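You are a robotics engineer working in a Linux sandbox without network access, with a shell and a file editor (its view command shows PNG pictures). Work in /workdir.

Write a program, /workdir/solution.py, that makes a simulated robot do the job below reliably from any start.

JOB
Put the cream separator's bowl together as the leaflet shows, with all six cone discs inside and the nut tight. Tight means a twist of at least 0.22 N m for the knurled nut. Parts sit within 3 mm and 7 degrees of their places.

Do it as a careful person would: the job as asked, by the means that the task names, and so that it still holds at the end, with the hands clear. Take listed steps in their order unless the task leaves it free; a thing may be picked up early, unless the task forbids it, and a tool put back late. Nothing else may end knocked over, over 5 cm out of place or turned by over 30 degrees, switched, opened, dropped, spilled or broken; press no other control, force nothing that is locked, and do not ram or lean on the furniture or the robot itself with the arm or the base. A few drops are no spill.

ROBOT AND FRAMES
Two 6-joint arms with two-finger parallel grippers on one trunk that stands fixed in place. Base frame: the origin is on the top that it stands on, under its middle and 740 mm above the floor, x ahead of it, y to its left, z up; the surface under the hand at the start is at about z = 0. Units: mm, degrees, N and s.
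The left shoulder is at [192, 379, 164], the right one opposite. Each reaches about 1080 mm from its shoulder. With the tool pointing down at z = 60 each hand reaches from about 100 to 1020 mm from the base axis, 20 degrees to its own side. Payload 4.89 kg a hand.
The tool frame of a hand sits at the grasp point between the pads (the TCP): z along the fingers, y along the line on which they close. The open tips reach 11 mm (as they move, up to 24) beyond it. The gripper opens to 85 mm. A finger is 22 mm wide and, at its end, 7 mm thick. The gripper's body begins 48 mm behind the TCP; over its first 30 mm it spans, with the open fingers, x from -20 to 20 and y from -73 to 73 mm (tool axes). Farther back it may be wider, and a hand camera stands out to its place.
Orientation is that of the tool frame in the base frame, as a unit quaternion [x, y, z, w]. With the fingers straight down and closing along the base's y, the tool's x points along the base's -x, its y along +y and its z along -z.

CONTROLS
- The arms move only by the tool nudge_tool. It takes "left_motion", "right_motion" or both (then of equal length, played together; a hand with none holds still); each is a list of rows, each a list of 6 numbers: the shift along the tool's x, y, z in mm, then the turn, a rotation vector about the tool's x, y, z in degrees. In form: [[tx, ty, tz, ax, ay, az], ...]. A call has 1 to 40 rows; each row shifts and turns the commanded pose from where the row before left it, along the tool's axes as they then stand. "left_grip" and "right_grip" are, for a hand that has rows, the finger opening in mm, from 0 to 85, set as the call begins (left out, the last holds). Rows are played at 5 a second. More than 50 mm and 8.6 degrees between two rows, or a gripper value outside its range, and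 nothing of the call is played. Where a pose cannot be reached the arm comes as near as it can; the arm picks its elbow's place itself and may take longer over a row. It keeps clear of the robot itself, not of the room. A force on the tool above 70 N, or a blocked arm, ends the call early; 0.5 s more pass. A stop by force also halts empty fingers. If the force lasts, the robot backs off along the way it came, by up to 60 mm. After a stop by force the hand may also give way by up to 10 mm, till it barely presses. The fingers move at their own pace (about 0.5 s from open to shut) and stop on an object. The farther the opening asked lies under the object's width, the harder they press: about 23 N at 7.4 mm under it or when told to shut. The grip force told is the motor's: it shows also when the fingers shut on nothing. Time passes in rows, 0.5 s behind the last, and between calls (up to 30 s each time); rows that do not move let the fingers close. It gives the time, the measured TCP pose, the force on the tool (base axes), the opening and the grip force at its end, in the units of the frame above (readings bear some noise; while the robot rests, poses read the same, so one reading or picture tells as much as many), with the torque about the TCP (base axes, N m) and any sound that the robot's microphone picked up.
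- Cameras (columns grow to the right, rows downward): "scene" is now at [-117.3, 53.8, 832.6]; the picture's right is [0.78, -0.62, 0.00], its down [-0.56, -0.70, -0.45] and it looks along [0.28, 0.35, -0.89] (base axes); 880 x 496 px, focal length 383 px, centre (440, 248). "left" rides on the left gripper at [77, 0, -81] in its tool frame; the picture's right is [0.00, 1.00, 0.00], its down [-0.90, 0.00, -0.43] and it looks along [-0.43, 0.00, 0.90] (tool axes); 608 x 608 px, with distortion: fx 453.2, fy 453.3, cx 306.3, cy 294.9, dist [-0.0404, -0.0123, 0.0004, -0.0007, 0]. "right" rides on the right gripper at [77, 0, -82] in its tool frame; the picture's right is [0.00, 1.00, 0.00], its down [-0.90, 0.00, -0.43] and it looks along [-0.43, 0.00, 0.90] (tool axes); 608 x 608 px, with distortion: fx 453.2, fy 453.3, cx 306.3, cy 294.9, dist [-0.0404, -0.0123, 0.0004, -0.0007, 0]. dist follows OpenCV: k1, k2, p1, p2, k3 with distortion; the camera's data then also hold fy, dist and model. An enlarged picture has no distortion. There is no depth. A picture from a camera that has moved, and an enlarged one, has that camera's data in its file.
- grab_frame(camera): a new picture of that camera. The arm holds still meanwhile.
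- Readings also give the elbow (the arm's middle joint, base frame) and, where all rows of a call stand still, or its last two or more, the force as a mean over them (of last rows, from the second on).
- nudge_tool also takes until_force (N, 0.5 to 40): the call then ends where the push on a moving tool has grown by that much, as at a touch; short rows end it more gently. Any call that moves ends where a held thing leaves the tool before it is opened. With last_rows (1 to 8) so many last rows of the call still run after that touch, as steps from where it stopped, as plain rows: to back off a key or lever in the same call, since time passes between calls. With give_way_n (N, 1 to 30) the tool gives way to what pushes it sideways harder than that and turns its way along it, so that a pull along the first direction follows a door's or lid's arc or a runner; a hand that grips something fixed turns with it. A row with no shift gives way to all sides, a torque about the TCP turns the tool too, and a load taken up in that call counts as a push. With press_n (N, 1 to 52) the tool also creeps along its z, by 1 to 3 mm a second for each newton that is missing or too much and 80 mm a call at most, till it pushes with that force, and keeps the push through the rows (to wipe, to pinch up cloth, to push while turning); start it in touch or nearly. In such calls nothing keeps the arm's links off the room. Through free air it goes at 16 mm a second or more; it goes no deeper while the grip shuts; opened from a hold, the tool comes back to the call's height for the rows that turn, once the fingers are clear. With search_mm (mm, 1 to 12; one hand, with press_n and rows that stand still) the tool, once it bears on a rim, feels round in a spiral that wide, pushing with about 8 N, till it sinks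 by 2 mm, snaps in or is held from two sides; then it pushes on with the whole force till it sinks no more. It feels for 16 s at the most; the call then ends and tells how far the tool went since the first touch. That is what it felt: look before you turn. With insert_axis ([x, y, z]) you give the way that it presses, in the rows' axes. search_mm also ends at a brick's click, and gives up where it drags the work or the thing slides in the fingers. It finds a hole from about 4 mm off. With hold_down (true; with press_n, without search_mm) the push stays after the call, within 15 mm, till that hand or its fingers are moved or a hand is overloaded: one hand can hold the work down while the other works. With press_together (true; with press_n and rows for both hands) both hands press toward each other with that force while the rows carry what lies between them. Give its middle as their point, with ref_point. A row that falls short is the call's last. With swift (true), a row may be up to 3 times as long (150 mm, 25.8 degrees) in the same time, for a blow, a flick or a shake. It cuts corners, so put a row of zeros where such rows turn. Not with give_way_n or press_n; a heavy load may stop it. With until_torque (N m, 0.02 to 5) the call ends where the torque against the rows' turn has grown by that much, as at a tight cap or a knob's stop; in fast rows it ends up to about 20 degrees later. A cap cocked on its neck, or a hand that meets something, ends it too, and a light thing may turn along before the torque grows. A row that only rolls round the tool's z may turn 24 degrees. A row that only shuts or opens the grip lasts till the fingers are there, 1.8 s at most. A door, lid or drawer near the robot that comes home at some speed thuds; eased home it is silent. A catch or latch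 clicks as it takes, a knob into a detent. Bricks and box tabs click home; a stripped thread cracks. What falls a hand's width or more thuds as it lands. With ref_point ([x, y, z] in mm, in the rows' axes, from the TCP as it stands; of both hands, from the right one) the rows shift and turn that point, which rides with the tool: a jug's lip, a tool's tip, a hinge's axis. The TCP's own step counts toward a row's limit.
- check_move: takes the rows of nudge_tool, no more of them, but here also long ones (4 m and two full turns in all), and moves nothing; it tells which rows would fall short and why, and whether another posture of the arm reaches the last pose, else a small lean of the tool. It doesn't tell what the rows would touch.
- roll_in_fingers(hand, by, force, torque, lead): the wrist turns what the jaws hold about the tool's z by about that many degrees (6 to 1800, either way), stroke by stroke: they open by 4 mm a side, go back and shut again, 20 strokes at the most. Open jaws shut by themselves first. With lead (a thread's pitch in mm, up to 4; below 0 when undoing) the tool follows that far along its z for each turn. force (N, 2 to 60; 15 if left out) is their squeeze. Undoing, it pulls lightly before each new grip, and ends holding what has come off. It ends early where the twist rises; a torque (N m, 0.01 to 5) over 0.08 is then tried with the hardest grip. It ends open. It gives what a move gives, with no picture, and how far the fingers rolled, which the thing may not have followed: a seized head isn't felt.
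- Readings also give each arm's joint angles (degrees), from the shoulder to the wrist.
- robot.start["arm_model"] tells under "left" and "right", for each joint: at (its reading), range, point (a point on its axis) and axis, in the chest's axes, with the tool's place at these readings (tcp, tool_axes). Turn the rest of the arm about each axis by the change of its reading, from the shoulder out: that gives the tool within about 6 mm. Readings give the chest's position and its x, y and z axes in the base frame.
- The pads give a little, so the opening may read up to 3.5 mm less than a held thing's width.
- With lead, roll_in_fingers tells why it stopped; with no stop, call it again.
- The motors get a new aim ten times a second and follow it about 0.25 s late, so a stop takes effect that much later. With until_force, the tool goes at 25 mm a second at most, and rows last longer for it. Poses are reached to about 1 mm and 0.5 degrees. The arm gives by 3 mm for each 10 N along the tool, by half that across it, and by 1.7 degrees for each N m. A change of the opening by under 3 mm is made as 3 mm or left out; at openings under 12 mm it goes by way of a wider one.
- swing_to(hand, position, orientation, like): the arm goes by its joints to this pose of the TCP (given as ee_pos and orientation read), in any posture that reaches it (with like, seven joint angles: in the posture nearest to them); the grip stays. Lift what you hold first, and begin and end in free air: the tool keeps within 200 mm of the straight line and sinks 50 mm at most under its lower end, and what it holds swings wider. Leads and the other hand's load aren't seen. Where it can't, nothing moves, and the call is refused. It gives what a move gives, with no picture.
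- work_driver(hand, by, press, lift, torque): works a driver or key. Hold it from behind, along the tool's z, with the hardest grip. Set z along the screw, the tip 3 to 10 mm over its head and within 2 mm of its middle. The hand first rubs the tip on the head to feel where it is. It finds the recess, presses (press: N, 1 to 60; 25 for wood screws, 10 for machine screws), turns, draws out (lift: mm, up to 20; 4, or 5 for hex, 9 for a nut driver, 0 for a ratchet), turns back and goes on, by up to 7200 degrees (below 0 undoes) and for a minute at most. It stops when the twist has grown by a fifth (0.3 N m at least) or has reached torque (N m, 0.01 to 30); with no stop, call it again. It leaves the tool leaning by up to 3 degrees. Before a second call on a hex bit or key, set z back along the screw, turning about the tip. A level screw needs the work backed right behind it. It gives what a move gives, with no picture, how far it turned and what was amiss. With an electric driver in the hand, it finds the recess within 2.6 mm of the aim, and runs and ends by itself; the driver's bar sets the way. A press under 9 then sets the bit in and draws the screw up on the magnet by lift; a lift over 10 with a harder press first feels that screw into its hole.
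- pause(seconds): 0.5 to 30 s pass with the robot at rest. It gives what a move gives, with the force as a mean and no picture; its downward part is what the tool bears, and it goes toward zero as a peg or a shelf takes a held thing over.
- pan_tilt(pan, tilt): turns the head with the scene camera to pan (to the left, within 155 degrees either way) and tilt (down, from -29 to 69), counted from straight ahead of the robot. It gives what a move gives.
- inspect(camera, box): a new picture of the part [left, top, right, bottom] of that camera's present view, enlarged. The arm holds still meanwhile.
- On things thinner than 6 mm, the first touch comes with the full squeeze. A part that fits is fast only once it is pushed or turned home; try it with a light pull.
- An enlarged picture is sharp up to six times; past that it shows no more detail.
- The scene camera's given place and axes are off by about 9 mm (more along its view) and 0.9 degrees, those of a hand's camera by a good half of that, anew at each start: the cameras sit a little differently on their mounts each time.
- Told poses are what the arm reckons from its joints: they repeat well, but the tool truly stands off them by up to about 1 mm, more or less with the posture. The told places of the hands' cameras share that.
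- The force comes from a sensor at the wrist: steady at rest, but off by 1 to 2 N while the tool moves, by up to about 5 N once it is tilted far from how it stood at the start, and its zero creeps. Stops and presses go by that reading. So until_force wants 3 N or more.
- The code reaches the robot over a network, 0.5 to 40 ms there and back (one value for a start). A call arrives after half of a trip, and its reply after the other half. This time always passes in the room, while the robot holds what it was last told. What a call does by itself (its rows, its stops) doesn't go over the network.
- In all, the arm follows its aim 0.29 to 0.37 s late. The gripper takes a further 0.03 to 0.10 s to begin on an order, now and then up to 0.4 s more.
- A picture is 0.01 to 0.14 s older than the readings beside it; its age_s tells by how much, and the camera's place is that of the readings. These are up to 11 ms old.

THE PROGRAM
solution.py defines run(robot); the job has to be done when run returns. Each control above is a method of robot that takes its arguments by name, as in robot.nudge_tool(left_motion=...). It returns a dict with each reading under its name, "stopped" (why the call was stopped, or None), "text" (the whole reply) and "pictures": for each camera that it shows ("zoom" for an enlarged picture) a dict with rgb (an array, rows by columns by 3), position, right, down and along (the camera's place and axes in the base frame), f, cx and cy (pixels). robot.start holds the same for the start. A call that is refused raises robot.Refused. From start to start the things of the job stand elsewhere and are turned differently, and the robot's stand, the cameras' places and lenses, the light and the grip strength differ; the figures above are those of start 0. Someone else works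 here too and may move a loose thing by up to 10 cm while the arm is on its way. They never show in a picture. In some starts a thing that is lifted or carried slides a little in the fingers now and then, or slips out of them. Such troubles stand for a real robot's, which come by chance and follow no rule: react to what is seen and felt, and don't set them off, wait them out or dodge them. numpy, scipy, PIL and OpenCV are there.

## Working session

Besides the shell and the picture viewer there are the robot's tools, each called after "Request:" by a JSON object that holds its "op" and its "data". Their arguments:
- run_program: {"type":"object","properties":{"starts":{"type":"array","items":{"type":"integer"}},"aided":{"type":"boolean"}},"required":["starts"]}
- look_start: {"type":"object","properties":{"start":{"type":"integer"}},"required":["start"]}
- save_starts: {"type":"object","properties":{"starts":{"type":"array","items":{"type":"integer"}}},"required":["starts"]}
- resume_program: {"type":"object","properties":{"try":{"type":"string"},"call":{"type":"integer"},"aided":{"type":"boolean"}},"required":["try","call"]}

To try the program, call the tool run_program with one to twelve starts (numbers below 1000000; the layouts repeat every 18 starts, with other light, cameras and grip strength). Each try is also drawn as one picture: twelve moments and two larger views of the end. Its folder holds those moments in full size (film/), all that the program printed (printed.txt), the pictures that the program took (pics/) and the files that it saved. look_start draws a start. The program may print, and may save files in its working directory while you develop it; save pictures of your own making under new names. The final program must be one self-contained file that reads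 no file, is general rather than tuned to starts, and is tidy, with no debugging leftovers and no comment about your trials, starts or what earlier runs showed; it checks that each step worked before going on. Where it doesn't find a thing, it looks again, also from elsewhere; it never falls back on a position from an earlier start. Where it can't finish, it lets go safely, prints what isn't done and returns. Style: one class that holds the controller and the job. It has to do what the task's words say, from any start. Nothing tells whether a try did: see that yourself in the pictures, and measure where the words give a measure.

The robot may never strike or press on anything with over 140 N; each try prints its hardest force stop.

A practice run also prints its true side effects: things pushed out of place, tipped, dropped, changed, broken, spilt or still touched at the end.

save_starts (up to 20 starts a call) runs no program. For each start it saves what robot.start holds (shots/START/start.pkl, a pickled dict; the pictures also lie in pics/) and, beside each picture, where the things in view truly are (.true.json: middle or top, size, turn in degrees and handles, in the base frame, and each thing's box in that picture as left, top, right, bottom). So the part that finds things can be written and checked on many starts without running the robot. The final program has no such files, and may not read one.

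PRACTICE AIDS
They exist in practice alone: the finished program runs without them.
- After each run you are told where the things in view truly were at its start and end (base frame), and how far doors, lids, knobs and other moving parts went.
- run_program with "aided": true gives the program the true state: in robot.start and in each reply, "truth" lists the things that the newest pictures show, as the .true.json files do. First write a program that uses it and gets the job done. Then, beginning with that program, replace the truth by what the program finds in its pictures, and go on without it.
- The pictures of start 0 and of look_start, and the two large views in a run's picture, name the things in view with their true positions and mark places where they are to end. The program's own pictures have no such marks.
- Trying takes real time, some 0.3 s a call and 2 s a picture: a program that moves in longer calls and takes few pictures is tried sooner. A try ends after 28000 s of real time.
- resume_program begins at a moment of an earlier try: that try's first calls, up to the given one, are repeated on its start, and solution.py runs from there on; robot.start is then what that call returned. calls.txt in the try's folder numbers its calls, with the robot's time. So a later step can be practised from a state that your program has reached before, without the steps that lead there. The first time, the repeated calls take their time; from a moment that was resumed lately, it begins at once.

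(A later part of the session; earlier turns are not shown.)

```bash
cd /workdir; cat src/p2b_room.py src/p3_arm.py
```

```text
def bench_masks(view, cells, centres, radii):
    """Which ground cells show bare bench top and which show something else; those behind the spheres are neither."""
    shown = in_picture(view, cells)
    shown[shown] = ~behind_spheres(view.pose[:3, 3], cells[shown], centres, radii)
    colours = pick(view, view.smooth, cells)
    bench = np.median(colours[shown & (cells[:, 0] > 0) & (np.linalg.norm(cells, axis=1) < 330)], axis=0)
    ratio = np.log((colours + 5) / (bench + 5))
    bare = (abs(ratio.mean(axis=1)) < 0.45) & (np.ptp(ratio, axis=1) < 0.2)
    return shown & bare, shown & ~bare


def find_sides(views, centres, radii):
    """The bench's four sides, from wide pictures: each one's outward normal, its offset and whether it is a wall."""
    step = 8.0
    axis = np.arange(-900, 1400, step)
    cells = grid(axis, axis, [0])
    bare, other = np.any([bench_masks(view, cells, centres, radii) for view in views], axis=0).reshape(2, len(axis), -1)
    top = cv2.morphologyEx(bare.astype(np.uint8), cv2.MORPH_OPEN, np.ones((7, 7), np.uint8))
    labels = cv2.connectedComponents(top)[1].ravel()
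    top = (labels == np.bincount(labels[(labels > 0) & (np.linalg.norm(cells, axis=1) < 400)]).argmax())
    rim = cells[top & (cv2.dilate((other & ~bare).astype(np.uint8), np.ones((3, 3), np.uint8)).ravel() > 0)]

    def straightness(azimuth):
        return sum((np.histogram(rim @ normal, np.arange(-2000, 2000, 12.0))[0] ** 2.0).sum()
                   for normal in heading(azimuth + np.array([0, 90])))

    sides = []
    for normal in heading(max(np.arange(0, 90, 0.5), key=straightness) + np.arange(0, 360, 90)):
        offsets = np.arange(*np.percentile(cells[top] @ normal, [90, 100]), 4.0)
        counts = (abs(rim @ normal - offsets[:, None]) < 10).sum(axis=1)
        offset, robot = offsets[counts.argmax()] + step / 2, max(normal @ place for place in SHOULDER.values())
        sides.append(Record(normal=normal, offset=max(offset, robot + 70),
                            wall=counts.max() >= 30 and offset > robot + 165))
    return sides


def find_leaflet(views, centres, radii):
    """The pose of the standing leaflet, a bright sheet with bare bench along its foot, and how well it fits."""
    across, rise = grid(np.linspace(-0.93, 0.93, 9), [0.06, 0.25, 0.5, 0.75, 0.94]).T
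    beside, low = grid([-1.08, 1.08], [0.03, 0.12, 0.22, 0.32]).T
    across, rise = np.r_[across, beside, np.linspace(-0.95, 0.95, 10)], np.r_[rise, low, np.full(10, -0.05)]
    marks = np.c_[across * LEAFLET.half_width, (rise - 1) * LEAFLET.half_depth, rise * LEAFLET.height]
    paper = (abs(across) < 1) & (rise > 0)
    layers = []
    for view in views:
        rays = np.c_[(grid(*map(np.arange, view.size)) - view.centre) / view.f, np.ones(view.size.prod())]
        hidden = behind_spheres(np.zeros(3), 5000 * rays[::4], apply(inverse(view.pose), centres), radii).repeat(4)
        brightness = np.log(cv2.medianBlur(view.smooth.min(axis=2), 5) + 5)
        bench = np.median(pick(view, brightness, grid(np.arange(80, 400, 20), np.arange(-100, 250, 20), [0])))
        layers.append((2 * (brightness - bench - 0.6)).clip(-1, 1) * ~hidden.reshape(view.size).T)

    def scores(trials):
        facing = heading(trials[:, 2])[:, None]
        points = marks[:, :1] * facing + marks[:, 1:2] * np.cross(UP, facing) + marks[:, 2:] * UP
        points[..., :2] += trials[:, None, :2]
        values = np.mean([pick(view, layer, points) * in_picture(view, points) for view, layer in zip(views, layers)], 0)
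        return (values[:, paper].mean(axis=1) - values[:, ~paper].mean(axis=1)) / 2

    trials = grid(np.arange(0, 900, 16), np.arange(-500, 700, 16), np.arange(-30, 31, 5))
    trials[:, 2] += np.degrees(np.arctan2(trials[:, 1], trials[:, 0]))
    trials = np.vstack([trials - [0, 0, turn] for turn in (90, 150)])
    best = trials[np.concatenate([scores(some) for some in np.array_split(trials, 20)]).argmax()]
    trials = best + grid(np.arange(-20, 21, 4), np.arange(-20, 21, 4), np.arange(-6, 7))
    values = scores(trials)
    x, y, yaw = trials[values > values.max() - 0.01].mean(axis=0)
    return upright((x, y, 0), yaw), values.max()


# ------------------------------------------------------------------------------------------------------ the arms

HANDS = ('right', 'left')
SIDE = {'right': 1.0, 'left': -1.0}
OTHER = {'right': 'left', 'left': 'right'}
SHOULDER = {hand: np.array([60.0, -420.0 * SIDE[hand], 164.0]) for hand in HANDS}
UPPER_ARM, FOREARM, WRIST_OFFSET, WRIST_LINK, HAND_LENGTH = 425.0, 392.0, 134.0, 100.0, 242.0
JOINT_LOW = np.array([-166.0, -90.0, 14.0, -60.0, 30.0, -168.0])
JOINT_HIGH = np.array([166.0, 105.0, 158.0, 265.0, 150.0, 168.0])
JOINT_LEVER = np.array([9.0, 9.0, 7.0, 4.0, 4.0, 1.5])   # about how many mm the hand goes for a degree
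CAMERA_MOUNT = frame((77, 0, -81.4), (0, -25.5, 0)) @ frame(turn=(0, 0, 90))

# What the robot keeps its arms off: standing cylinders (x, y, radius, top), and spheres up the head's mast.
MAST_FOOT = [(0, 0, 60, 45), (0, 0, 42, 125)]
MAST = np.vstack([np.linspace((0, 0, 110, 24), (-160, 0, 800, 22), 28), [(-140, 0, 830, 90)]])
COLUMN = {hand: [(*SHOULDER[hand][:2], radius, top) for radius, top in ((106, 60), (81, 200), (62, 235))]
          for hand in HANDS}

# Where the groups begin in the list of an arm's spheres.
FOREARM_FROM, WRIST_FROM, HAND_FROM, FINGERS_FROM = 16, 24, 38, 42


def pointing_down(position, yaw, tilt=0.0):
    """A tool pose whose camera looks toward the azimuth yaw; tilt leans the camera over the fingertips."""
    return upright(position, yaw) @ frame(turn=(0, 180 + tilt, 0))


def solve_mount(tools, sightings):
    """A camera's pose on its hand, from where it saw one point of the bench top at each of the tool's poses.
    Also gives that point and the mean error."""
    def errors(unknown):
        mount = CAMERA_MOUNT @ frame(unknown[:3], unknown[3:6])
        misses = np.array([apply(inverse(tool @ mount), unknown[6:]) for tool in tools]) - sightings
        return misses - 0.6 * unit(sightings) * (misses * unit(sightings)).sum(axis=1, keepdims=True)

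    prior = np.r_[np.full(3, 0.05), np.full(3, 0.5), 0, 0, 3.0]
    guess = np.r_[np.zeros(6), apply(tools[0] @ CAMERA_MOUNT, sightings[0])]
    unknown = least_squares(lambda unknown: np.r_[errors(unknown).ravel(), prior * unknown], guess).x
    return CAMERA_MOUNT @ frame(unknown[:3], unknown[3:6]), unknown[6:], np.linalg.norm(errors(unknown), axis=1).mean()


def grip_on(part, yaw, tilt):
    """The tool's pose in the frame of a part that it holds."""
    across, back = part.pad
    return upright((0, 0, 0), yaw) @ pointing_down(part.hold, 0, tilt) @ frame((-across, 0, back - tip_reach(part.width)))


def tilt_of(tool):
    """How far a tool leans its camera over the fingertips."""
    return np.degrees(np.arcsin(tool[2, 0]))


def lowest_tip(tool, opening):
    """The height of the fingertips' lowest corner."""
    return apply(tool, grid([-11, 11], [0], [tip_reach(opening)]))[:, 2].min()


def linkage(hand, joints):
    """The joints' places and axes and the tool's poses, for rows of six joint angles."""
    swing, lift, bend, pitch, roll, spin = np.radians(np.atleast_2d(joints)).T[:, :, None]
    out = heading(np.degrees(SIDE[hand] * swing[:, 0]))
    inward = SIDE[hand] * np.cross(UP, out)
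    elbow = SHOULDER[hand] + UPPER_ARM * (np.sin(lift) * out + np.cos(lift) * UP)
    wrist = elbow + FOREARM * (np.sin(lift + bend) * out + np.cos(lift + bend) * UP)
    droop = lift + bend - pitch
    link = np.cos(droop) * out - np.sin(droop) * UP
    z = np.cos(roll) * inward - np.sin(roll) * (np.sin(droop) * out + np.cos(droop) * UP)
    x = -np.cos(spin) * link - SIDE[hand] * np.sin(spin) * np.cross(z, link)
    knuckle = wrist + WRIST_OFFSET * inward + WRIST_LINK * link
    tool = np.tile(np.eye(4), (len(out), 1, 1))
    tool[:, :3] = np.stack([x, np.cross(z, x), z, knuckle + HAND_LENGTH * z], axis=-1)
    return Record(inward=inward, elbow=elbow, wrist=wrist, link=link, knuckle=knuckle, tool=tool,
                  reach=((knuckle - SHOULDER[hand]) * out).sum(axis=1))


def joints_for(hand, tool):
    """The elbow-up joint angles that reach a tool pose, or NaNs."""
    x, y, z, position = tool[:3].T
    knuckle = position - HAND_LENGTH * z - SHOULDER[hand]
    with np.errstate(invalid='ignore'):
        swing = SIDE[hand] * np.arctan2(knuckle[1], knuckle[0]) - np.arcsin(WRIST_OFFSET / np.hypot(*knuckle[:2]))
        out = heading(np.degrees(SIDE[hand] * swing))
        inward = SIDE[hand] * np.cross(UP, out)
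        link = unit(SIDE[hand] * np.cross(z, inward))
        wrist = knuckle - WRIST_LINK * link
        ahead, above = wrist @ out, wrist[2]
        bend = np.arccos((ahead ** 2 + above ** 2 - UPPER_ARM ** 2 - FOREARM ** 2) / (2 * UPPER_ARM * FOREARM))
        lift = np.arctan2(ahead, above) - np.arctan2(FOREARM * np.sin(bend), UPPER_ARM + FOREARM * np.cos(bend))
        pitch = lift + bend - np.arctan2(-link[2], link @ out)
        spin = SIDE[hand] * np.arctan2(y @ link, -x @ link)
        return np.degrees([wrap(swing, 2 * np.pi), lift, bend, pitch, np.arccos(z @ inward), spin])


def spin_of(hand, tool):
    """How far the wrist is rolled from its middle at a tool pose, clockwise as seen from behind the tool."""
    return SIDE[hand] * joints_for(hand, tool)[5]


def within_limits(joints):
    return np.all((joints > JOINT_LOW) & (joints < JOINT_HIGH), axis=-1)


def postures_between(start, end, stride=14.0):
    """Joint angles along the straight way between two postures, about a stride of the hand apart."""
    return np.linspace(start, end, 2 + int(np.linalg.norm((end - start) * JOINT_LEVER) / stride))


def stations_of(hand):
    """Postures to travel by and to wait in: with the hand down over the bench, or drawn up over its column."""
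    places = np.random.default_rng(0).uniform((-280, -420, 170), (700, 700, 400), (950, 3))
    down = [joints_for(hand, pointing_down(place, 0)) for place in places if np.hypot(*place[:2]) < 720]
    drawn_up = [(swing, lift, bend, lift + bend, 90, 0) for swing in range(-160, 161, 16)
                for lift, bend in ((-12, 30), (-30, 90))]
    stations = np.vstack([down, drawn_up]) * [1, 1, 1, 1, 1, 0]
    return stations[within_limits(stations) & (stations[:, 1] > -35)]


def hand_spheres(opening, load=()):
    """Spheres (x, y, z, radius) in the tool frame: camera and side box, then palm, fingers and the load's."""
    half, tip = opening / 2, tip_reach(opening)
    fingers = [(x, side * y, z, radius) for side in (-1, 1) for x, y, z, radius in (
        (-6, half + 3, tip - 5, 7), (6, half + 3, tip - 5, 7), (0, half + 7, tip - 22, 14),
        (0, half + 10, tip - 44, 19), (0, 30 + half / 2, -66, 23))]
    return np.array([(80, 0, -92, 27), (52, 0, -104, 18), (-39, 0, -80, 23), (-39, 0, -105, 23), (0, 0, -76, 32),
                     *fingers, *load], float)


def arm_spheres(hand, joints, on_hand):
    """Centres (a row of them for each row of joint angles) and radii of spheres that enclose an arm with room."""
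    arm = linkage(hand, joints)
    shoulder, inward, z = SHOULDER[hand], arm.inward, arm.tool[:, :3, 2]
    outer_wrist = arm.wrist + WRIST_OFFSET * inward
    links = [(shoulder + 110 * inward, shoulder + 160 * inward, 2, 68),
             (shoulder + 138 * inward, arm.elbow + 138 * inward, 10, 62),
             (arm.elbow + 160 * inward, arm.elbow + 10 * inward, 4, 70),
             (0.9 * arm.elbow + 0.1 * arm.wrist + 7 * inward, arm.wrist + 7 * inward, 8, 54),
             (arm.wrist - 25 * inward, outer_wrist, 5, 52),
             (outer_wrist - 25 * arm.link, arm.knuckle, 4, 52),
             (arm.knuckle - 25 * z, arm.knuckle + 135 * z, 5, 48)]
    centres = [np.linspace(start, end, count, axis=1) for start, end, count, _ in links]
    centres.append(on_hand[:, :3] @ arm.tool[:, :3, :3].transpose(0, 2, 1) + arm.tool[:, None, :3, 3])
    radii = [np.full(count, radius) for _, _, count, radius in links] + [on_hand[:, 3]]
    return np.concatenate(centres, axis=1), np.concatenate(radii)


def gap_to_spheres(centres, others, radii):
    return (cdist(centres.reshape(-1, 3), others) - radii).min(axis=1).reshape(centres.shape[:-1])


def gap_to_cylinders(centres, cylinders):
    cylinders = np.array(cylinders, float).reshape(-1, 4)
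    flat = centres.reshape(-1, 3)
    beside, above = cdist(flat[:, :2], cylinders[:, :2]) - cylinders[:, 2], flat[:, 2:] - cylinders[:, 3]
    gaps = np.hypot(beside.clip(0), above.clip(0)) + np.maximum(beside, above).clip(None, 0)
    return gaps.min(axis=1, initial=1e3).reshape(centres.shape[:-1])


def gap_to_itself(centres, radii):
    """For each sphere of the wrist and hand, the gap to the links that it can fold against."""
    gaps = np.full(centres.shape[:2], 1e3)
    for first, links in ((WRIST_FROM + 9, slice(0, FOREARM_FROM - 4)), (HAND_FROM, slice(0, WRIST_FROM))):
        between = np.linalg.norm(centres[:, first:, None] - centres[:, None, links], axis=3) - radii[links] - 24
        gaps[:, first:] = between.min(axis=2)
    return gaps


def gap_to_wall(centres, side):
    """The gap to a wall, to the shelf that it may carry and, for wrist and hand, to that shelf's brackets."""
    out, height = side.offset - centres @ side.normal, centres[..., 2]
    brackets = 0.57 * out - 0.82 * (height - 540)
    brackets[:, :WRIST_FROM] = 1e3
    return np.minimum(out - 45, np.maximum(out - 260, np.minimum(705 - height, brackets)))


def rows_between(start, end, twist):
    """Rows for nudge_tool that take the tool along the straight line between two poses."""
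    change = inverse(start) @ end
    turn = turn_of(change)
    count = int(np.ceil(max(np.linalg.norm(change[:3, 3]) / 47, np.linalg.norm(turn) / twist, 1e-3)))
    return [[*(frame(turn=-turn * index / count)[:3, :3] @ change[:3, 3] / count).tolist(), *(turn / count).tolist()]
            for index in range(count)]
```

```bash
cd /workdir; sed -n 1,450p src/p4_job.py
```

```text
# ------------------------------------------------------------------------------------------------------- the job

HEAD_POSES = ((-20, 52), (60, 52), (20, 63))
TILE = np.array([266, 150])   # the part of the head's view that is enlarged at a time
SURE = 0.62                   # the score from which a match counts as a part
CARRY = 126.0                 # the height of a held part's foot over the spindle's foot
STAND_OFF = 57.0              # how far past the spindle the hand goes, so that its camera sees both spindle and load
PALM_LIMIT = 58.0             # the lowest TCP at which the palm clears the spindle
BOSS_LIMIT = 51.0             # the lowest TCP at which the fingers that hold the ring clear the base's boss
THREAD_TOP = 102.3            # the height of the nut's foot where it meets the thread
PITCH = 2.0                   # of the spindle's thread
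TIGHT = 0.26                  # N m, with room for the sensor's noise over the 0.22 that are asked
MOST_TROUBLES = 12            # how often one step is tried
GIVE = 0.3                    # mm that the arm gives for each newton along the tool


class BowlAssembler:
    """The controller and the job. A step that goes wrong raises RuntimeError, and is then tried again."""

    def __init__(self, robot):
        self.robot = robot
        self.reading = robot.start
        self.aim = {hand: self.tool(hand) for hand in HANDS}
        self.grip = {hand: 85.0 for hand in HANDS}
        self.stations = {hand: stations_of(hand) for hand in HANDS}
        self.mounts = {}        # the calibrated pose of a hand's camera in its tool frame
        self.hand = 'right'     # the hand at work
        self.load = None        # what that hand holds, with its pose in the tool frame
        self.things = []        # what stands on the bench, the bowl included
        self.fixtures = []      # cylinders round the stands that parts have left
        self.sides, self.leaflet, self.head_views = [], None, []
        self.placed = 0         # how many parts have been put on the base
        self.done = 0           # how many of them have been checked in their seats
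        self.lost_at = None     # where a thing was last seen that is now looked for
        self.nut_foot = None    # the nut's height on the thread
        self.bowl_moves = 0
        self.troubles = 0       # how often the present step has gone wrong
        self.random = np.random.default_rng(0)

    # ----- readings and moves

    def call(self, control, **arguments):
        try:
            reply = getattr(self.robot, control)(**arguments)
        except self.robot.Refused as refusal:
            raise RuntimeError(f'{control} was refused: {refusal}') from refusal
        self.reading = {**self.reading, **reply}
        return reply

    def tool(self, hand):
        pose = frame(self.reading[f'{hand}_ee_pos'])
        pose[:3, :3] = Rotation.from_quat(self.reading[f'{hand}_orientation']).as_matrix()
        return pose

    def joints(self, hand):
        return np.delete(self.reading[f'{hand}_joint angles'], 2)

    def opening(self, hand):
        return self.reading[f'{hand}_gripper_width']

    def nudge(self, hand, poses, twist=8.0, **options):
        """Takes the tool through the poses, and gives the reason if it was stopped on the way."""
        rows = [row for leg in zip([self.aim[hand], *poses], poses) for row in rows_between(*leg, twist)]
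        stopped = None
        while rows and not stopped:
            motion = {f'{hand}_motion': rows[:40], f'{hand}_grip': self.grip[hand]}
            stopped, rows = self.call('nudge_tool', **motion, **options)['stopped'], rows[40:]
        self.aim[hand] = self.tool(hand) if stopped else poses[-1]
        if 'press_n' in options:
            pressed = self.tool(hand)[2, 3] - GIVE * self.reading[f'{hand}_force'][2]
            self.aim[hand] = raised(self.aim[hand], pressed - self.aim[hand][2, 3])
        self.check_hold()
        return stopped

    def check_hold(self):
        """Notices a lost load. One that was lost over the bowl is first looked for on the spindle."""
        if self.load and self.opening(self.hand) < self.load.part.width - 5:
            part, self.lost_at, self.load = self.load.part, self.tool(self.hand) @ self.load.pose, None
            if self.bowl and part is STEPS[self.done][0] and apart(self.lost_at, self.bowl.pose) < 45:
                self.count_placed(self.done + 1)
            raise RuntimeError(f'the {part.name} slipped out of the fingers')

    def move(self, hand, *poses):
        """Goes through free air by the poses and comes to rest at the last. What it misses by corrects the aim."""
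        goal = poses[-1]
        for _ in range(3):
            stopped = self.nudge(hand, [*poses, goal])
            if stopped:
                raise RuntimeError(f'the {hand} hand was {stopped}')
            miss = inverse(goal) @ self.tool(hand)
            if np.linalg.norm(miss[:3, 3]) < 1.5 and np.linalg.norm(turn_of(miss)) < 1.5:
                self.aim[hand] = goal @ frame(0.3 * miss[:3, 3], 0.3 * turn_of(miss))
                return
            self.aim[hand], poses = self.tool(hand), ()
            if np.linalg.norm(miss[:3, 3]) > 15:
                break
        raise RuntimeError(f'the {hand} hand fell short')

    def lower(self, hand, pose):
        """Goes gently to a pose or till the tool meets something, and gives how far above the pose it ended."""
        self.nudge(hand, [pose], until_force=5)
        return self.tool(hand)[2, 3] - pose[2, 3]

    def set_fingers(self, hand, opening):
        self.grip[hand] = float(opening)
        self.nudge(hand, [self.aim[hand]] * 2)

    # ----- the room as the arms meet it

    def on_hand(self, hand):
        carrying = self.load and hand == self.hand
        return hand_spheres(self.opening(hand), spheres_round(self.load.part, self.load.pose) if carrying else ())

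    def spheres(self, *hands):
        """Centres and radii of the spheres round these arms as they stand."""
        arms = [arm_spheres(hand, self.joints(hand), self.on_hand(hand)) for hand in hands]
        return np.vstack([centres[0] for centres, _ in arms]), np.concatenate([radii for _, radii in arms])

    def cylinders(self):
        standing = [cylinder for thing in self.things for shape in (cylinders_round, stand_under)
                    for cylinder in shape(thing.part, thing.pose)]
        return np.array(standing + self.fixtures).reshape(-1, 4)

    def gaps(self, hand, joints, on_hand, target=None):
        """For each posture and sphere of an arm, the room that is left; the other arm is taken to make way.
        On their way the fingers keep above all parts. At a target the margin round the parts is small, and the
        fingers may touch what stands there."""
        centres, radii = arm_spheres(hand, joints, on_hand)
        cylinders = self.cylinders()
        parts = np.minimum(gap_to_cylinders(centres, cylinders), centres[..., 2]) - 20
        if target is None:
            parts[:, FINGERS_FROM:] = np.minimum(parts[:, FINGERS_FROM:], centres[:, FINGERS_FROM:, 2] - 108)
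        else:
            fingers = centres[:, FINGERS_FROM:]
            others = cylinders[(np.linalg.norm(cylinders[:, :2] - target[:2, 3], axis=1) > 12)
                               & (cylinders[:, 3] > target[2, 3] + 1)]
            parts[:, FOREARM_FROM:] += 16
            parts[:, FINGERS_FROM:] = gap_to_cylinders(fingers, others) - 2
        column = gap_to_cylinders(centres, COLUMN[hand]) - 25
        column[:, :WRIST_FROM - 4] = 1e3
        body = np.minimum(gap_to_spheres(centres, MAST[:, :3], MAST[:, 3]),
                          gap_to_cylinders(centres, MAST_FOOT + COLUMN[OTHER[hand]])) - 6
        walls = [gap_to_wall(centres, side) for side in self.sides if side.wall]
        leaflet = gap_to_leaflet(centres, self.leaflet) - 32
        return np.min([parts, column, body, leaflet, gap_to_itself(centres, radii), *walls], axis=0) - radii

    def rate(self, hand, options, on_hand, target=None):
        """How good each list of tool poses is for a hand: roomy and near, or -inf where one isn't clear.
        After repeated trouble the ratings are shuffled a little, so that other ways get their turn."""
        joints = np.array([[joints_for(hand, tool) for tool in tools] for tools in options])
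        valid = within_limits(joints).all(axis=1)
        room = np.full(len(options), -1.0)
        if valid.any():
            room[valid] = self.gaps(hand, joints[valid].reshape(-1, 6), on_hand, target).reshape(valid.sum(), -1).min(1)
        way = np.linalg.norm((joints[:, 0] - self.joints(hand)) * JOINT_LEVER, axis=1)
        shuffle = np.random.default_rng(self.troubles).uniform(-20, 20, len(options)) * (self.troubles > 1)
        return np.where(room > 0, np.minimum(room, 25) - way / 60 + shuffle, -np.inf)

    def on_bench(self, points, margin):
        return np.all([points @ side.normal < side.offset - margin for side in self.sides], axis=0)

    def clear_stations(self, hand):
        stations = self.stations[hand]
        places = linkage(hand, stations).tool[:, :3, 3]
        stations = stations[self.on_bench(places, 195 - places[:, 2] / 2) | (places[:, 2] > 450)]
        return stations[self.gaps(hand, stations, self.on_hand(hand)).min(axis=1) > 0]

    # ----- planning

    def plan(self, hand, goal, shun_other):
        """Postures that lead an arm to the goal, or None. Where an end is cramped, it only may not get more so."""
        on_hand, other = self.on_hand(hand), self.spheres(OTHER[hand])

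        def room(joints):
            gaps = self.gaps(hand, joints, on_hand)
            centres, radii = arm_spheres(hand, joints, on_hand)
            return np.minimum(gaps, gap_to_spheres(centres, *other) - radii - 15) if shun_other else gaps

        def clear(first, second):
            return (room(postures_between(nodes[first], nodes[second])) >= least).all()

        nodes = np.array([self.joints(hand), goal])
        least = room(nodes).min(axis=0).clip(None, 0) - 2
        if clear(0, 1):
            return nodes
        stations = self.clear_stations(hand)
        stations[:, 5] = np.interp(self.random.uniform(-0.5, 1.5, len(stations)), (0, 1), nodes[:, 5])
        stations[::4, 5] = self.random.uniform(-160, 160, len(stations[::4]))
        lifted = [joints_for(hand, raised(tool, rise)) for tool in linkage(hand, nodes).tool for rise in (40, 90, 160)]
        stations = np.vstack([stations, lifted])
        stations = stations[within_limits(stations)]
        nodes = np.vstack([nodes, stations[(room(stations) >= least).all(axis=1)]])
        costs = cdist(nodes * JOINT_LEVER, nodes * JOINT_LEVER) ** 1.5
        checked = set()
        for _ in range(1200):
            before = dijkstra(costs, indices=1, return_predecessors=True)[1]
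            path = [0]
            while path[-1] not in (1, -9999):
                path.append(before[path[-1]])
            if path[-1] != 1:
                return None
            for leg in sorted(set(zip(path, path[1:])) - checked):
                checked.add(leg)
                if not clear(*leg):
                    costs[leg] = costs[leg[::-1]] = 0
            if all(costs[leg] for leg in zip(path, path[1:])):
                corners = [0]
                while corners[-1] != 1:
                    corners.append(next(node for node in path[::-1] if clear(corners[-1], node)))
                return nodes[corners]
        return None

    def follow(self, hand, corners, ending=()):
        """Takes an arm along planned postures; the poses of an ending stand in for the last of them."""
        poses = []
        for start, end in zip(corners, corners[1:]):
            if linkage(hand, postures_between(start, end)).reach.min() > 90:
                tools = linkage(hand, postures_between(start, end, 40.0)).tool
                poses += [*tools[1:], tools[-1]]
                continue
            if poses:
                self.move(hand, *poses)
            self.swing(hand, postures_between(start, end, 110.0)[1:])
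            poses = [self.aim[hand]]
        self.move(hand, *poses[:-2], *(ending or poses[-1:]))

    def swing(self, hand, postures):
        """Goes joint by joint, which rows cannot do where the wrist passes over the arm's own column."""
        arm = linkage(hand, postures)
        for joints, tool in zip(postures[abs(arm.reach) > 40], arm.tool[abs(arm.reach) > 40]):
            reply = self.call('swing_to', hand=hand, position=tool[:3, 3].tolist(), like=np.insert(joints, 2, 0).tolist(),
                              orientation=Rotation.from_matrix(tool[:3, :3]).as_quat().tolist())
            self.aim[hand] = self.tool(hand)
            self.check_hold()
            if reply['stopped']:
                raise RuntimeError(f'the {hand} arm was stopped: {reply["stopped"]}')

    def room_from(self, hand, joints, spheres):
        """For each posture of an arm, the gap to these spheres."""
        centres, radii = arm_spheres(hand, joints, self.on_hand(hand))
        return (gap_to_spheres(centres, *spheres) - radii).min(axis=1)

    def park(self, hand, spheres):
        """Takes an arm to wait clear of these spheres, off the work and on its own side; tells whether it got there.
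        It stays where it is while the tall spindle, which its shoulder may sweep over, has not been found."""
        if self.bowl is None and not self.load:
            return False
        stations = self.clear_stations(hand)
        places, rooms = linkage(hand, stations).tool[:, :3, 3], self.room_from(hand, stations, spheres)
        off_the_work = cdist(places, [thing.pose[:3, 3] for thing in self.things]).min(axis=1).clip(None, 550)
        way = np.linalg.norm((stations - self.joints(hand)) * JOINT_LEVER, axis=1)
        from_home = np.maximum(SIDE[hand] * places[:, 1], -200) + places[:, 0].clip(0) / 2
        order = np.argsort(way / 20 + from_home - rooms.clip(None, 160) - off_the_work / 3)
        for index in order[rooms[order] > 25][:16:4]:
            path = self.plan(hand, stations[index], shun_other=True)
            if path is not None:
                self.follow(hand, path)
                return True
        return False

    def make_way(self, hand, postures):
        """Sees to it that the other arm is clear of these postures of the hand's arm, and tells whether it is."""
        centres, radii = arm_spheres(hand, postures, self.on_hand(hand))
        other, swept = OTHER[hand], (centres.reshape(-1, 3), np.tile(radii, len(postures)))
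        return self.room_from(other, self.joints(other), swept)[0] > 25 or self.park(other, swept)

    def travel(self, hand, tool, onward=(), then=()):
        """Takes a hand to a pose round all that is in the way, and then straight through some more. The other arm
        also leaves room for the onward poses; if it is shut in, this one first steps back."""
        goals = np.array([joints_for(hand, pose) for pose in (tool, *onward)])
        if not np.isfinite(goals).all():
            raise RuntimeError(f'the {hand} hand cannot reach there')
        for stepped_back in (False, True):
            path = self.plan(hand, goals[0], shun_other=False)
            if path is not None:
                swept = [postures_between(start, end, 50.0) for start, end in zip(path, path[1:])]
                if not self.make_way(hand, np.vstack([*swept, goals])):
                    path = self.plan(hand, goals[0], shun_other=True) if self.make_way(hand, goals) else None
            if path is not None:
                break
            if stepped_back or not self.park(hand, self.spheres(OTHER[hand])):
                raise RuntimeError(f'no clear way for the {hand} hand')
        self.follow(hand, path, [tool, tool, *then] if then else [tool])

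    # ----- looking

    def look(self, hand):
        """A view from a hand's camera. It also corrects the places of the things that are known only roughly."""
        picture = self.call('inspect', camera=hand, box=[0, 0, 608, 608])['pictures']['zoom']
        tool = self.tool(hand)
        view = make_view(picture, tool @ self.mounts.get(hand, CAMERA_MOUNT), tool, self.opening(hand))
        rough = [thing for thing in self.things if thing.score < 1 and in_picture(view, thing.pose[:3, 3], 20)]
        for found in detect(view, {thing.part.name: thing.part for thing in rough}.values())[::-1]:
            for thing in rough:
                if found.part is thing.part and found.score > SURE and apart(found.pose, thing.pose) < 45:
                    thing.pose, thing.score = found.pose, 1.0 if hand in self.mounts else found.score
        return view

    def look_at(self, hand, pose, turns=range(0, 360, 30)):
        """A hand's view from right above a place, with the tool turned by whichever of the turns suits best."""
        place, yaw = pose[:3, 3], yaw_of(self.aim[hand]) + 180
        options = [[pointing_down(place, yaw + turn, tilt) @ frame(-max(190 - place[2], 135) * UP)]
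                   for tilt in (0, -20) for turn in turns]
        ratings = self.rate(hand, options, self.on_hand(hand)) - np.repeat((0, 15), len(turns))
        if not np.isfinite(ratings.max()):
            raise RuntimeError(f'the {hand} hand has no room to look')
        self.travel(hand, *options[ratings.argmax()])
        return self.look(hand)

    def turn_head(self, pan, tilt):
        if not np.allclose(self.reading['head pan, tilt'], (pan, tilt), atol=1):
            self.call('pan_tilt', pan=pan, tilt=tilt)

    def survey(self):
        """Finds the bench's sides and the leaflet."""
        for pan, tilt in HEAD_POSES:
            self.turn_head(pan, tilt)
            self.head_views.append(make_view(self.call('grab_frame', camera='scene')['pictures']['scene']))
        centres, radii = self.spheres(*HANDS)
        robot = np.vstack([centres, MAST[:-1, :3]]), np.r_[radii, MAST[:-1, 3]]
        self.sides = find_sides(self.head_views, *robot)
        self.leaflet = find_leaflet(self.head_views, *robot)[0]

    def all_of(self, part):
        return [thing for thing in self.things if thing.part is part]

    def forget(self, thing):
        self.things = [other for other in self.things if other is not thing]
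        self.fixtures += stand_under(thing.part, thing.pose)

    @property
    def bowl(self):
        return next(iter(self.all_of(BOWLS[self.placed])), None)

    def count_placed(self, count):
        self.bowl.part, self.placed = BOWLS[count], count

    def expected(self, part):
        """How many of a part should stand on the bench."""
        parts = [BOWLS[self.placed]] + [part for part, _ in STEPS[self.placed:]]
        return sum(other is part for other in parts) - bool(self.load and self.load.part is part)

    def missing(self):
        return [part for part in (BOWLS[self.placed], *PARTS[1:]) if len(self.all_of(part)) < self.expected(part)]

    def hidden(self, eye, points, hands):
        """Which points the leaflet, the robot's body or these arms hide from an eye."""
        rays = points[:, None] + (eye - points)[:, None] * np.linspace(0, 0.6, 30)[:, None]
        hidden = (gap_to_leaflet(rays, self.leaflet) < 0).any(axis=1)
        if hands:
            centres, radii = self.spheres(*hands)
            columns = [(x, y, top - 50, radius) for hand in HANDS for x, y, radius, top in COLUMN[hand]]
            body = np.vstack([MAST[:-4], columns, np.c_[centres, radii]])
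            hidden |= behind_spheres(eye, points, body[:, :3], body[:, 3])
        return hidden

    def take_note(self, view):
        """Adds the parts that a picture shows to those known, keeping the best matches of each kind."""
        shapes = [part for part in (BOWLS[self.placed], *PARTS[1:]) if self.expected(part)]
        seen = [thing for thing in detect(view, shapes)
                if thing.score > SURE and gap_to_leaflet(thing.pose[:3, 3], self.leaflet) > 12
                and not self.hidden(view.pose[:3, 3], thing.pose[None, :3, 3], ())[0]]
        candidates, self.things = sorted(self.things + seen, key=lambda thing: -thing.score), []
        for thing in candidates:
            free = all(apart(thing.pose, other.pose) > 0.75 * (thing.part.radius + other.part.radius)
                       for other in self.things)
            if free and len(self.all_of(thing.part)) < self.expected(thing.part):
                self.things.append(thing)

    def search(self):
        """Looks with the head, and then with the hands, until every part is accounted for."""
        cells = grid(np.arange(-150, 760, 25), np.arange(-520, 720, 25), [25])
        cells = cells[self.on_bench(cells, -150) & (gap_to_leaflet(cells, self.leaflet) > 0)]
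        cells = cells[gap_to_cylinders(cells, MAST_FOOT + COLUMN['left'] + COLUMN['right']) > 0]
        unseen = {'head': np.ones(len(cells)), 'hand': np.ones(len(cells))}
        looks = {'head': 0, 'hand': 0}
        while self.missing():
            if looks['hand'] > 8:
                raise RuntimeError(f'the {self.missing()[0].name} is nowhere to be seen')
            places = [thing.pose[:3, 3] for thing in self.things] or [(250, 0, 0)]
            middle = np.mean(places, axis=0) if self.lost_at is None else self.lost_at[:3, 3] * [1, 1, 0]
            likely = np.exp(-np.linalg.norm(cells - middle, axis=1) / (220 if self.lost_at is None else 60))
            likely *= gap_to_cylinders(cells - 25 * UP, [c for t in self.things for c in cylinders_round(t.part, t.pose)]) > 8
            gain, head, box, shown = self.best_tile(cells, likely * unseen['head'])
            if gain > 0.12 * likely @ unseen['hand'] and looks['head'] < 9 + 3 * looks['hand']:
                self.turn_head(*head)
                view, eye = make_view(self.call('inspect', camera='scene', box=box)['pictures']['zoom']), 'head'
            else:
                (view, shown), eye = self.look_from_elsewhere(cells, likely * unseen['hand']), 'hand'
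            looks[eye] += 1
            unseen['head'][shown] *= 0.01
            unseen['hand'][shown] *= 0.03
            self.take_note(view)
        self.lost_at = None

    def best_tile(self, cells, weights):
        """The part of the head's view that shows the most weight: gain, head pose, box and the cells shown."""
        tiles = []
        for head, view in zip(HEAD_POSES, self.head_views):
            clear = ~self.hidden(view.pose[:3, 3], cells, HANDS)
            corners = grid(*(np.linspace(0, room, 1 + int(room / 20)).round() for room in view.size - TILE))
            within = project(view, cells) - corners[:, None]
            shown = np.all((within > 26) & (within < TILE - 26), axis=2) & clear
            best = (shown @ weights).argmax()
            box = np.r_[corners[best], corners[best] + TILE].astype(int).tolist()
            tiles.append((shown[best] @ weights, head, box, shown[best]))
        return max(tiles, key=lambda tile: tile[0])

    def look_from_elsewhere(self, cells, weights):
        """Takes a hand's camera to where it sees the most weight, and gives its view and the cells shown.
        While the tall spindle's place is unknown, the arm whose shoulder may sweep over it stays still."""
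        hands = sorted(HANDS, key=lambda hand: weights @ (np.linalg.norm(cells - SHOULDER[hand], axis=1) < 300))
        options = []
        for hand in hands if self.bowl else hands[:1]:
            stations = self.clear_stations(hand)
            stations[:, 5] = self.random.uniform(-160, 160, len(stations))
            stations = stations[self.gaps(hand, stations, self.on_hand(hand)).min(axis=1) > 0]
            if not self.bowl:
                stations = stations[self.room_from(hand, stations, self.spheres(OTHER[hand])) > 40]
            for joints, tool in zip(stations, linkage(hand, stations).tool):
                camera = tool @ CAMERA_MOUNT
                x, y, depth = apply(inverse(camera), cells).T
                shown = (abs(x) < 0.5 * depth) & (y > -0.5 * depth) & (y < 0.25 * depth) & (depth < 520)
                shown[shown] = ~self.hidden(camera[:3, 3], cells[shown], [OTHER[hand]])
                way = np.linalg.norm((joints - self.joints(hand)) * JOINT_LEVER)
                options.append((shown @ weights / (1500 + way), hand, tool, shown))
        _, hand, tool, shown = max(options, key=lambda option: option[0])
        self.travel(hand, tool)
        return self.look(hand), shown

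    def locate(self, hand, view, thing):
        """Corrects a thing's pose from a hand's view of it, and forgets it if it isn't there. It is taken to stand
        level unless a calibrated camera clearly shows otherwise."""
        part, others = thing.part, [other for other in self.things if other is not thing]
        guesses = [found.pose for found in detect(view, [part])[:12] if apart(found.pose, thing.pose) < 130
                   and all(apart(found.pose, other.pose) > 40 for other in others)]
        fits = [fit(view, part, guess, (3, 3, 6, 10, 10), pivot=part.height / 2 * UP) for guess in guesses[:2] + [thing.pose]]
        free = max(fits, key=lambda result: result[1] + likeness(view, part, result[0]))[0]
        sink = min(free[2, 3] - np.array(part.rests), key=abs)
        ray = free[:3, 3] - view.pose[:3, 3]
        level = fit(view, part, upright(free[:3, 3] - sink * ray / ray[2], yaw_of(free)), (1, 1, 0, 0, 0))[0]
        free_score, level_score = likeness(view, part, free), likeness(view, part, level)
        if max(free_score, level_score) < SURE:
            self.forget(thing)
            self.lost_at = thing.pose
            raise RuntimeError(f'the {part.name} is no longer where it was seen')
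        askew = (lean_of(free) > 4 or abs(sink) > 3) and free_score > level_score + 0.1
        thing.pose, thing.score = free if askew and hand in self.mounts else level, 2.0

    def best_tour(self, hand, things):
```

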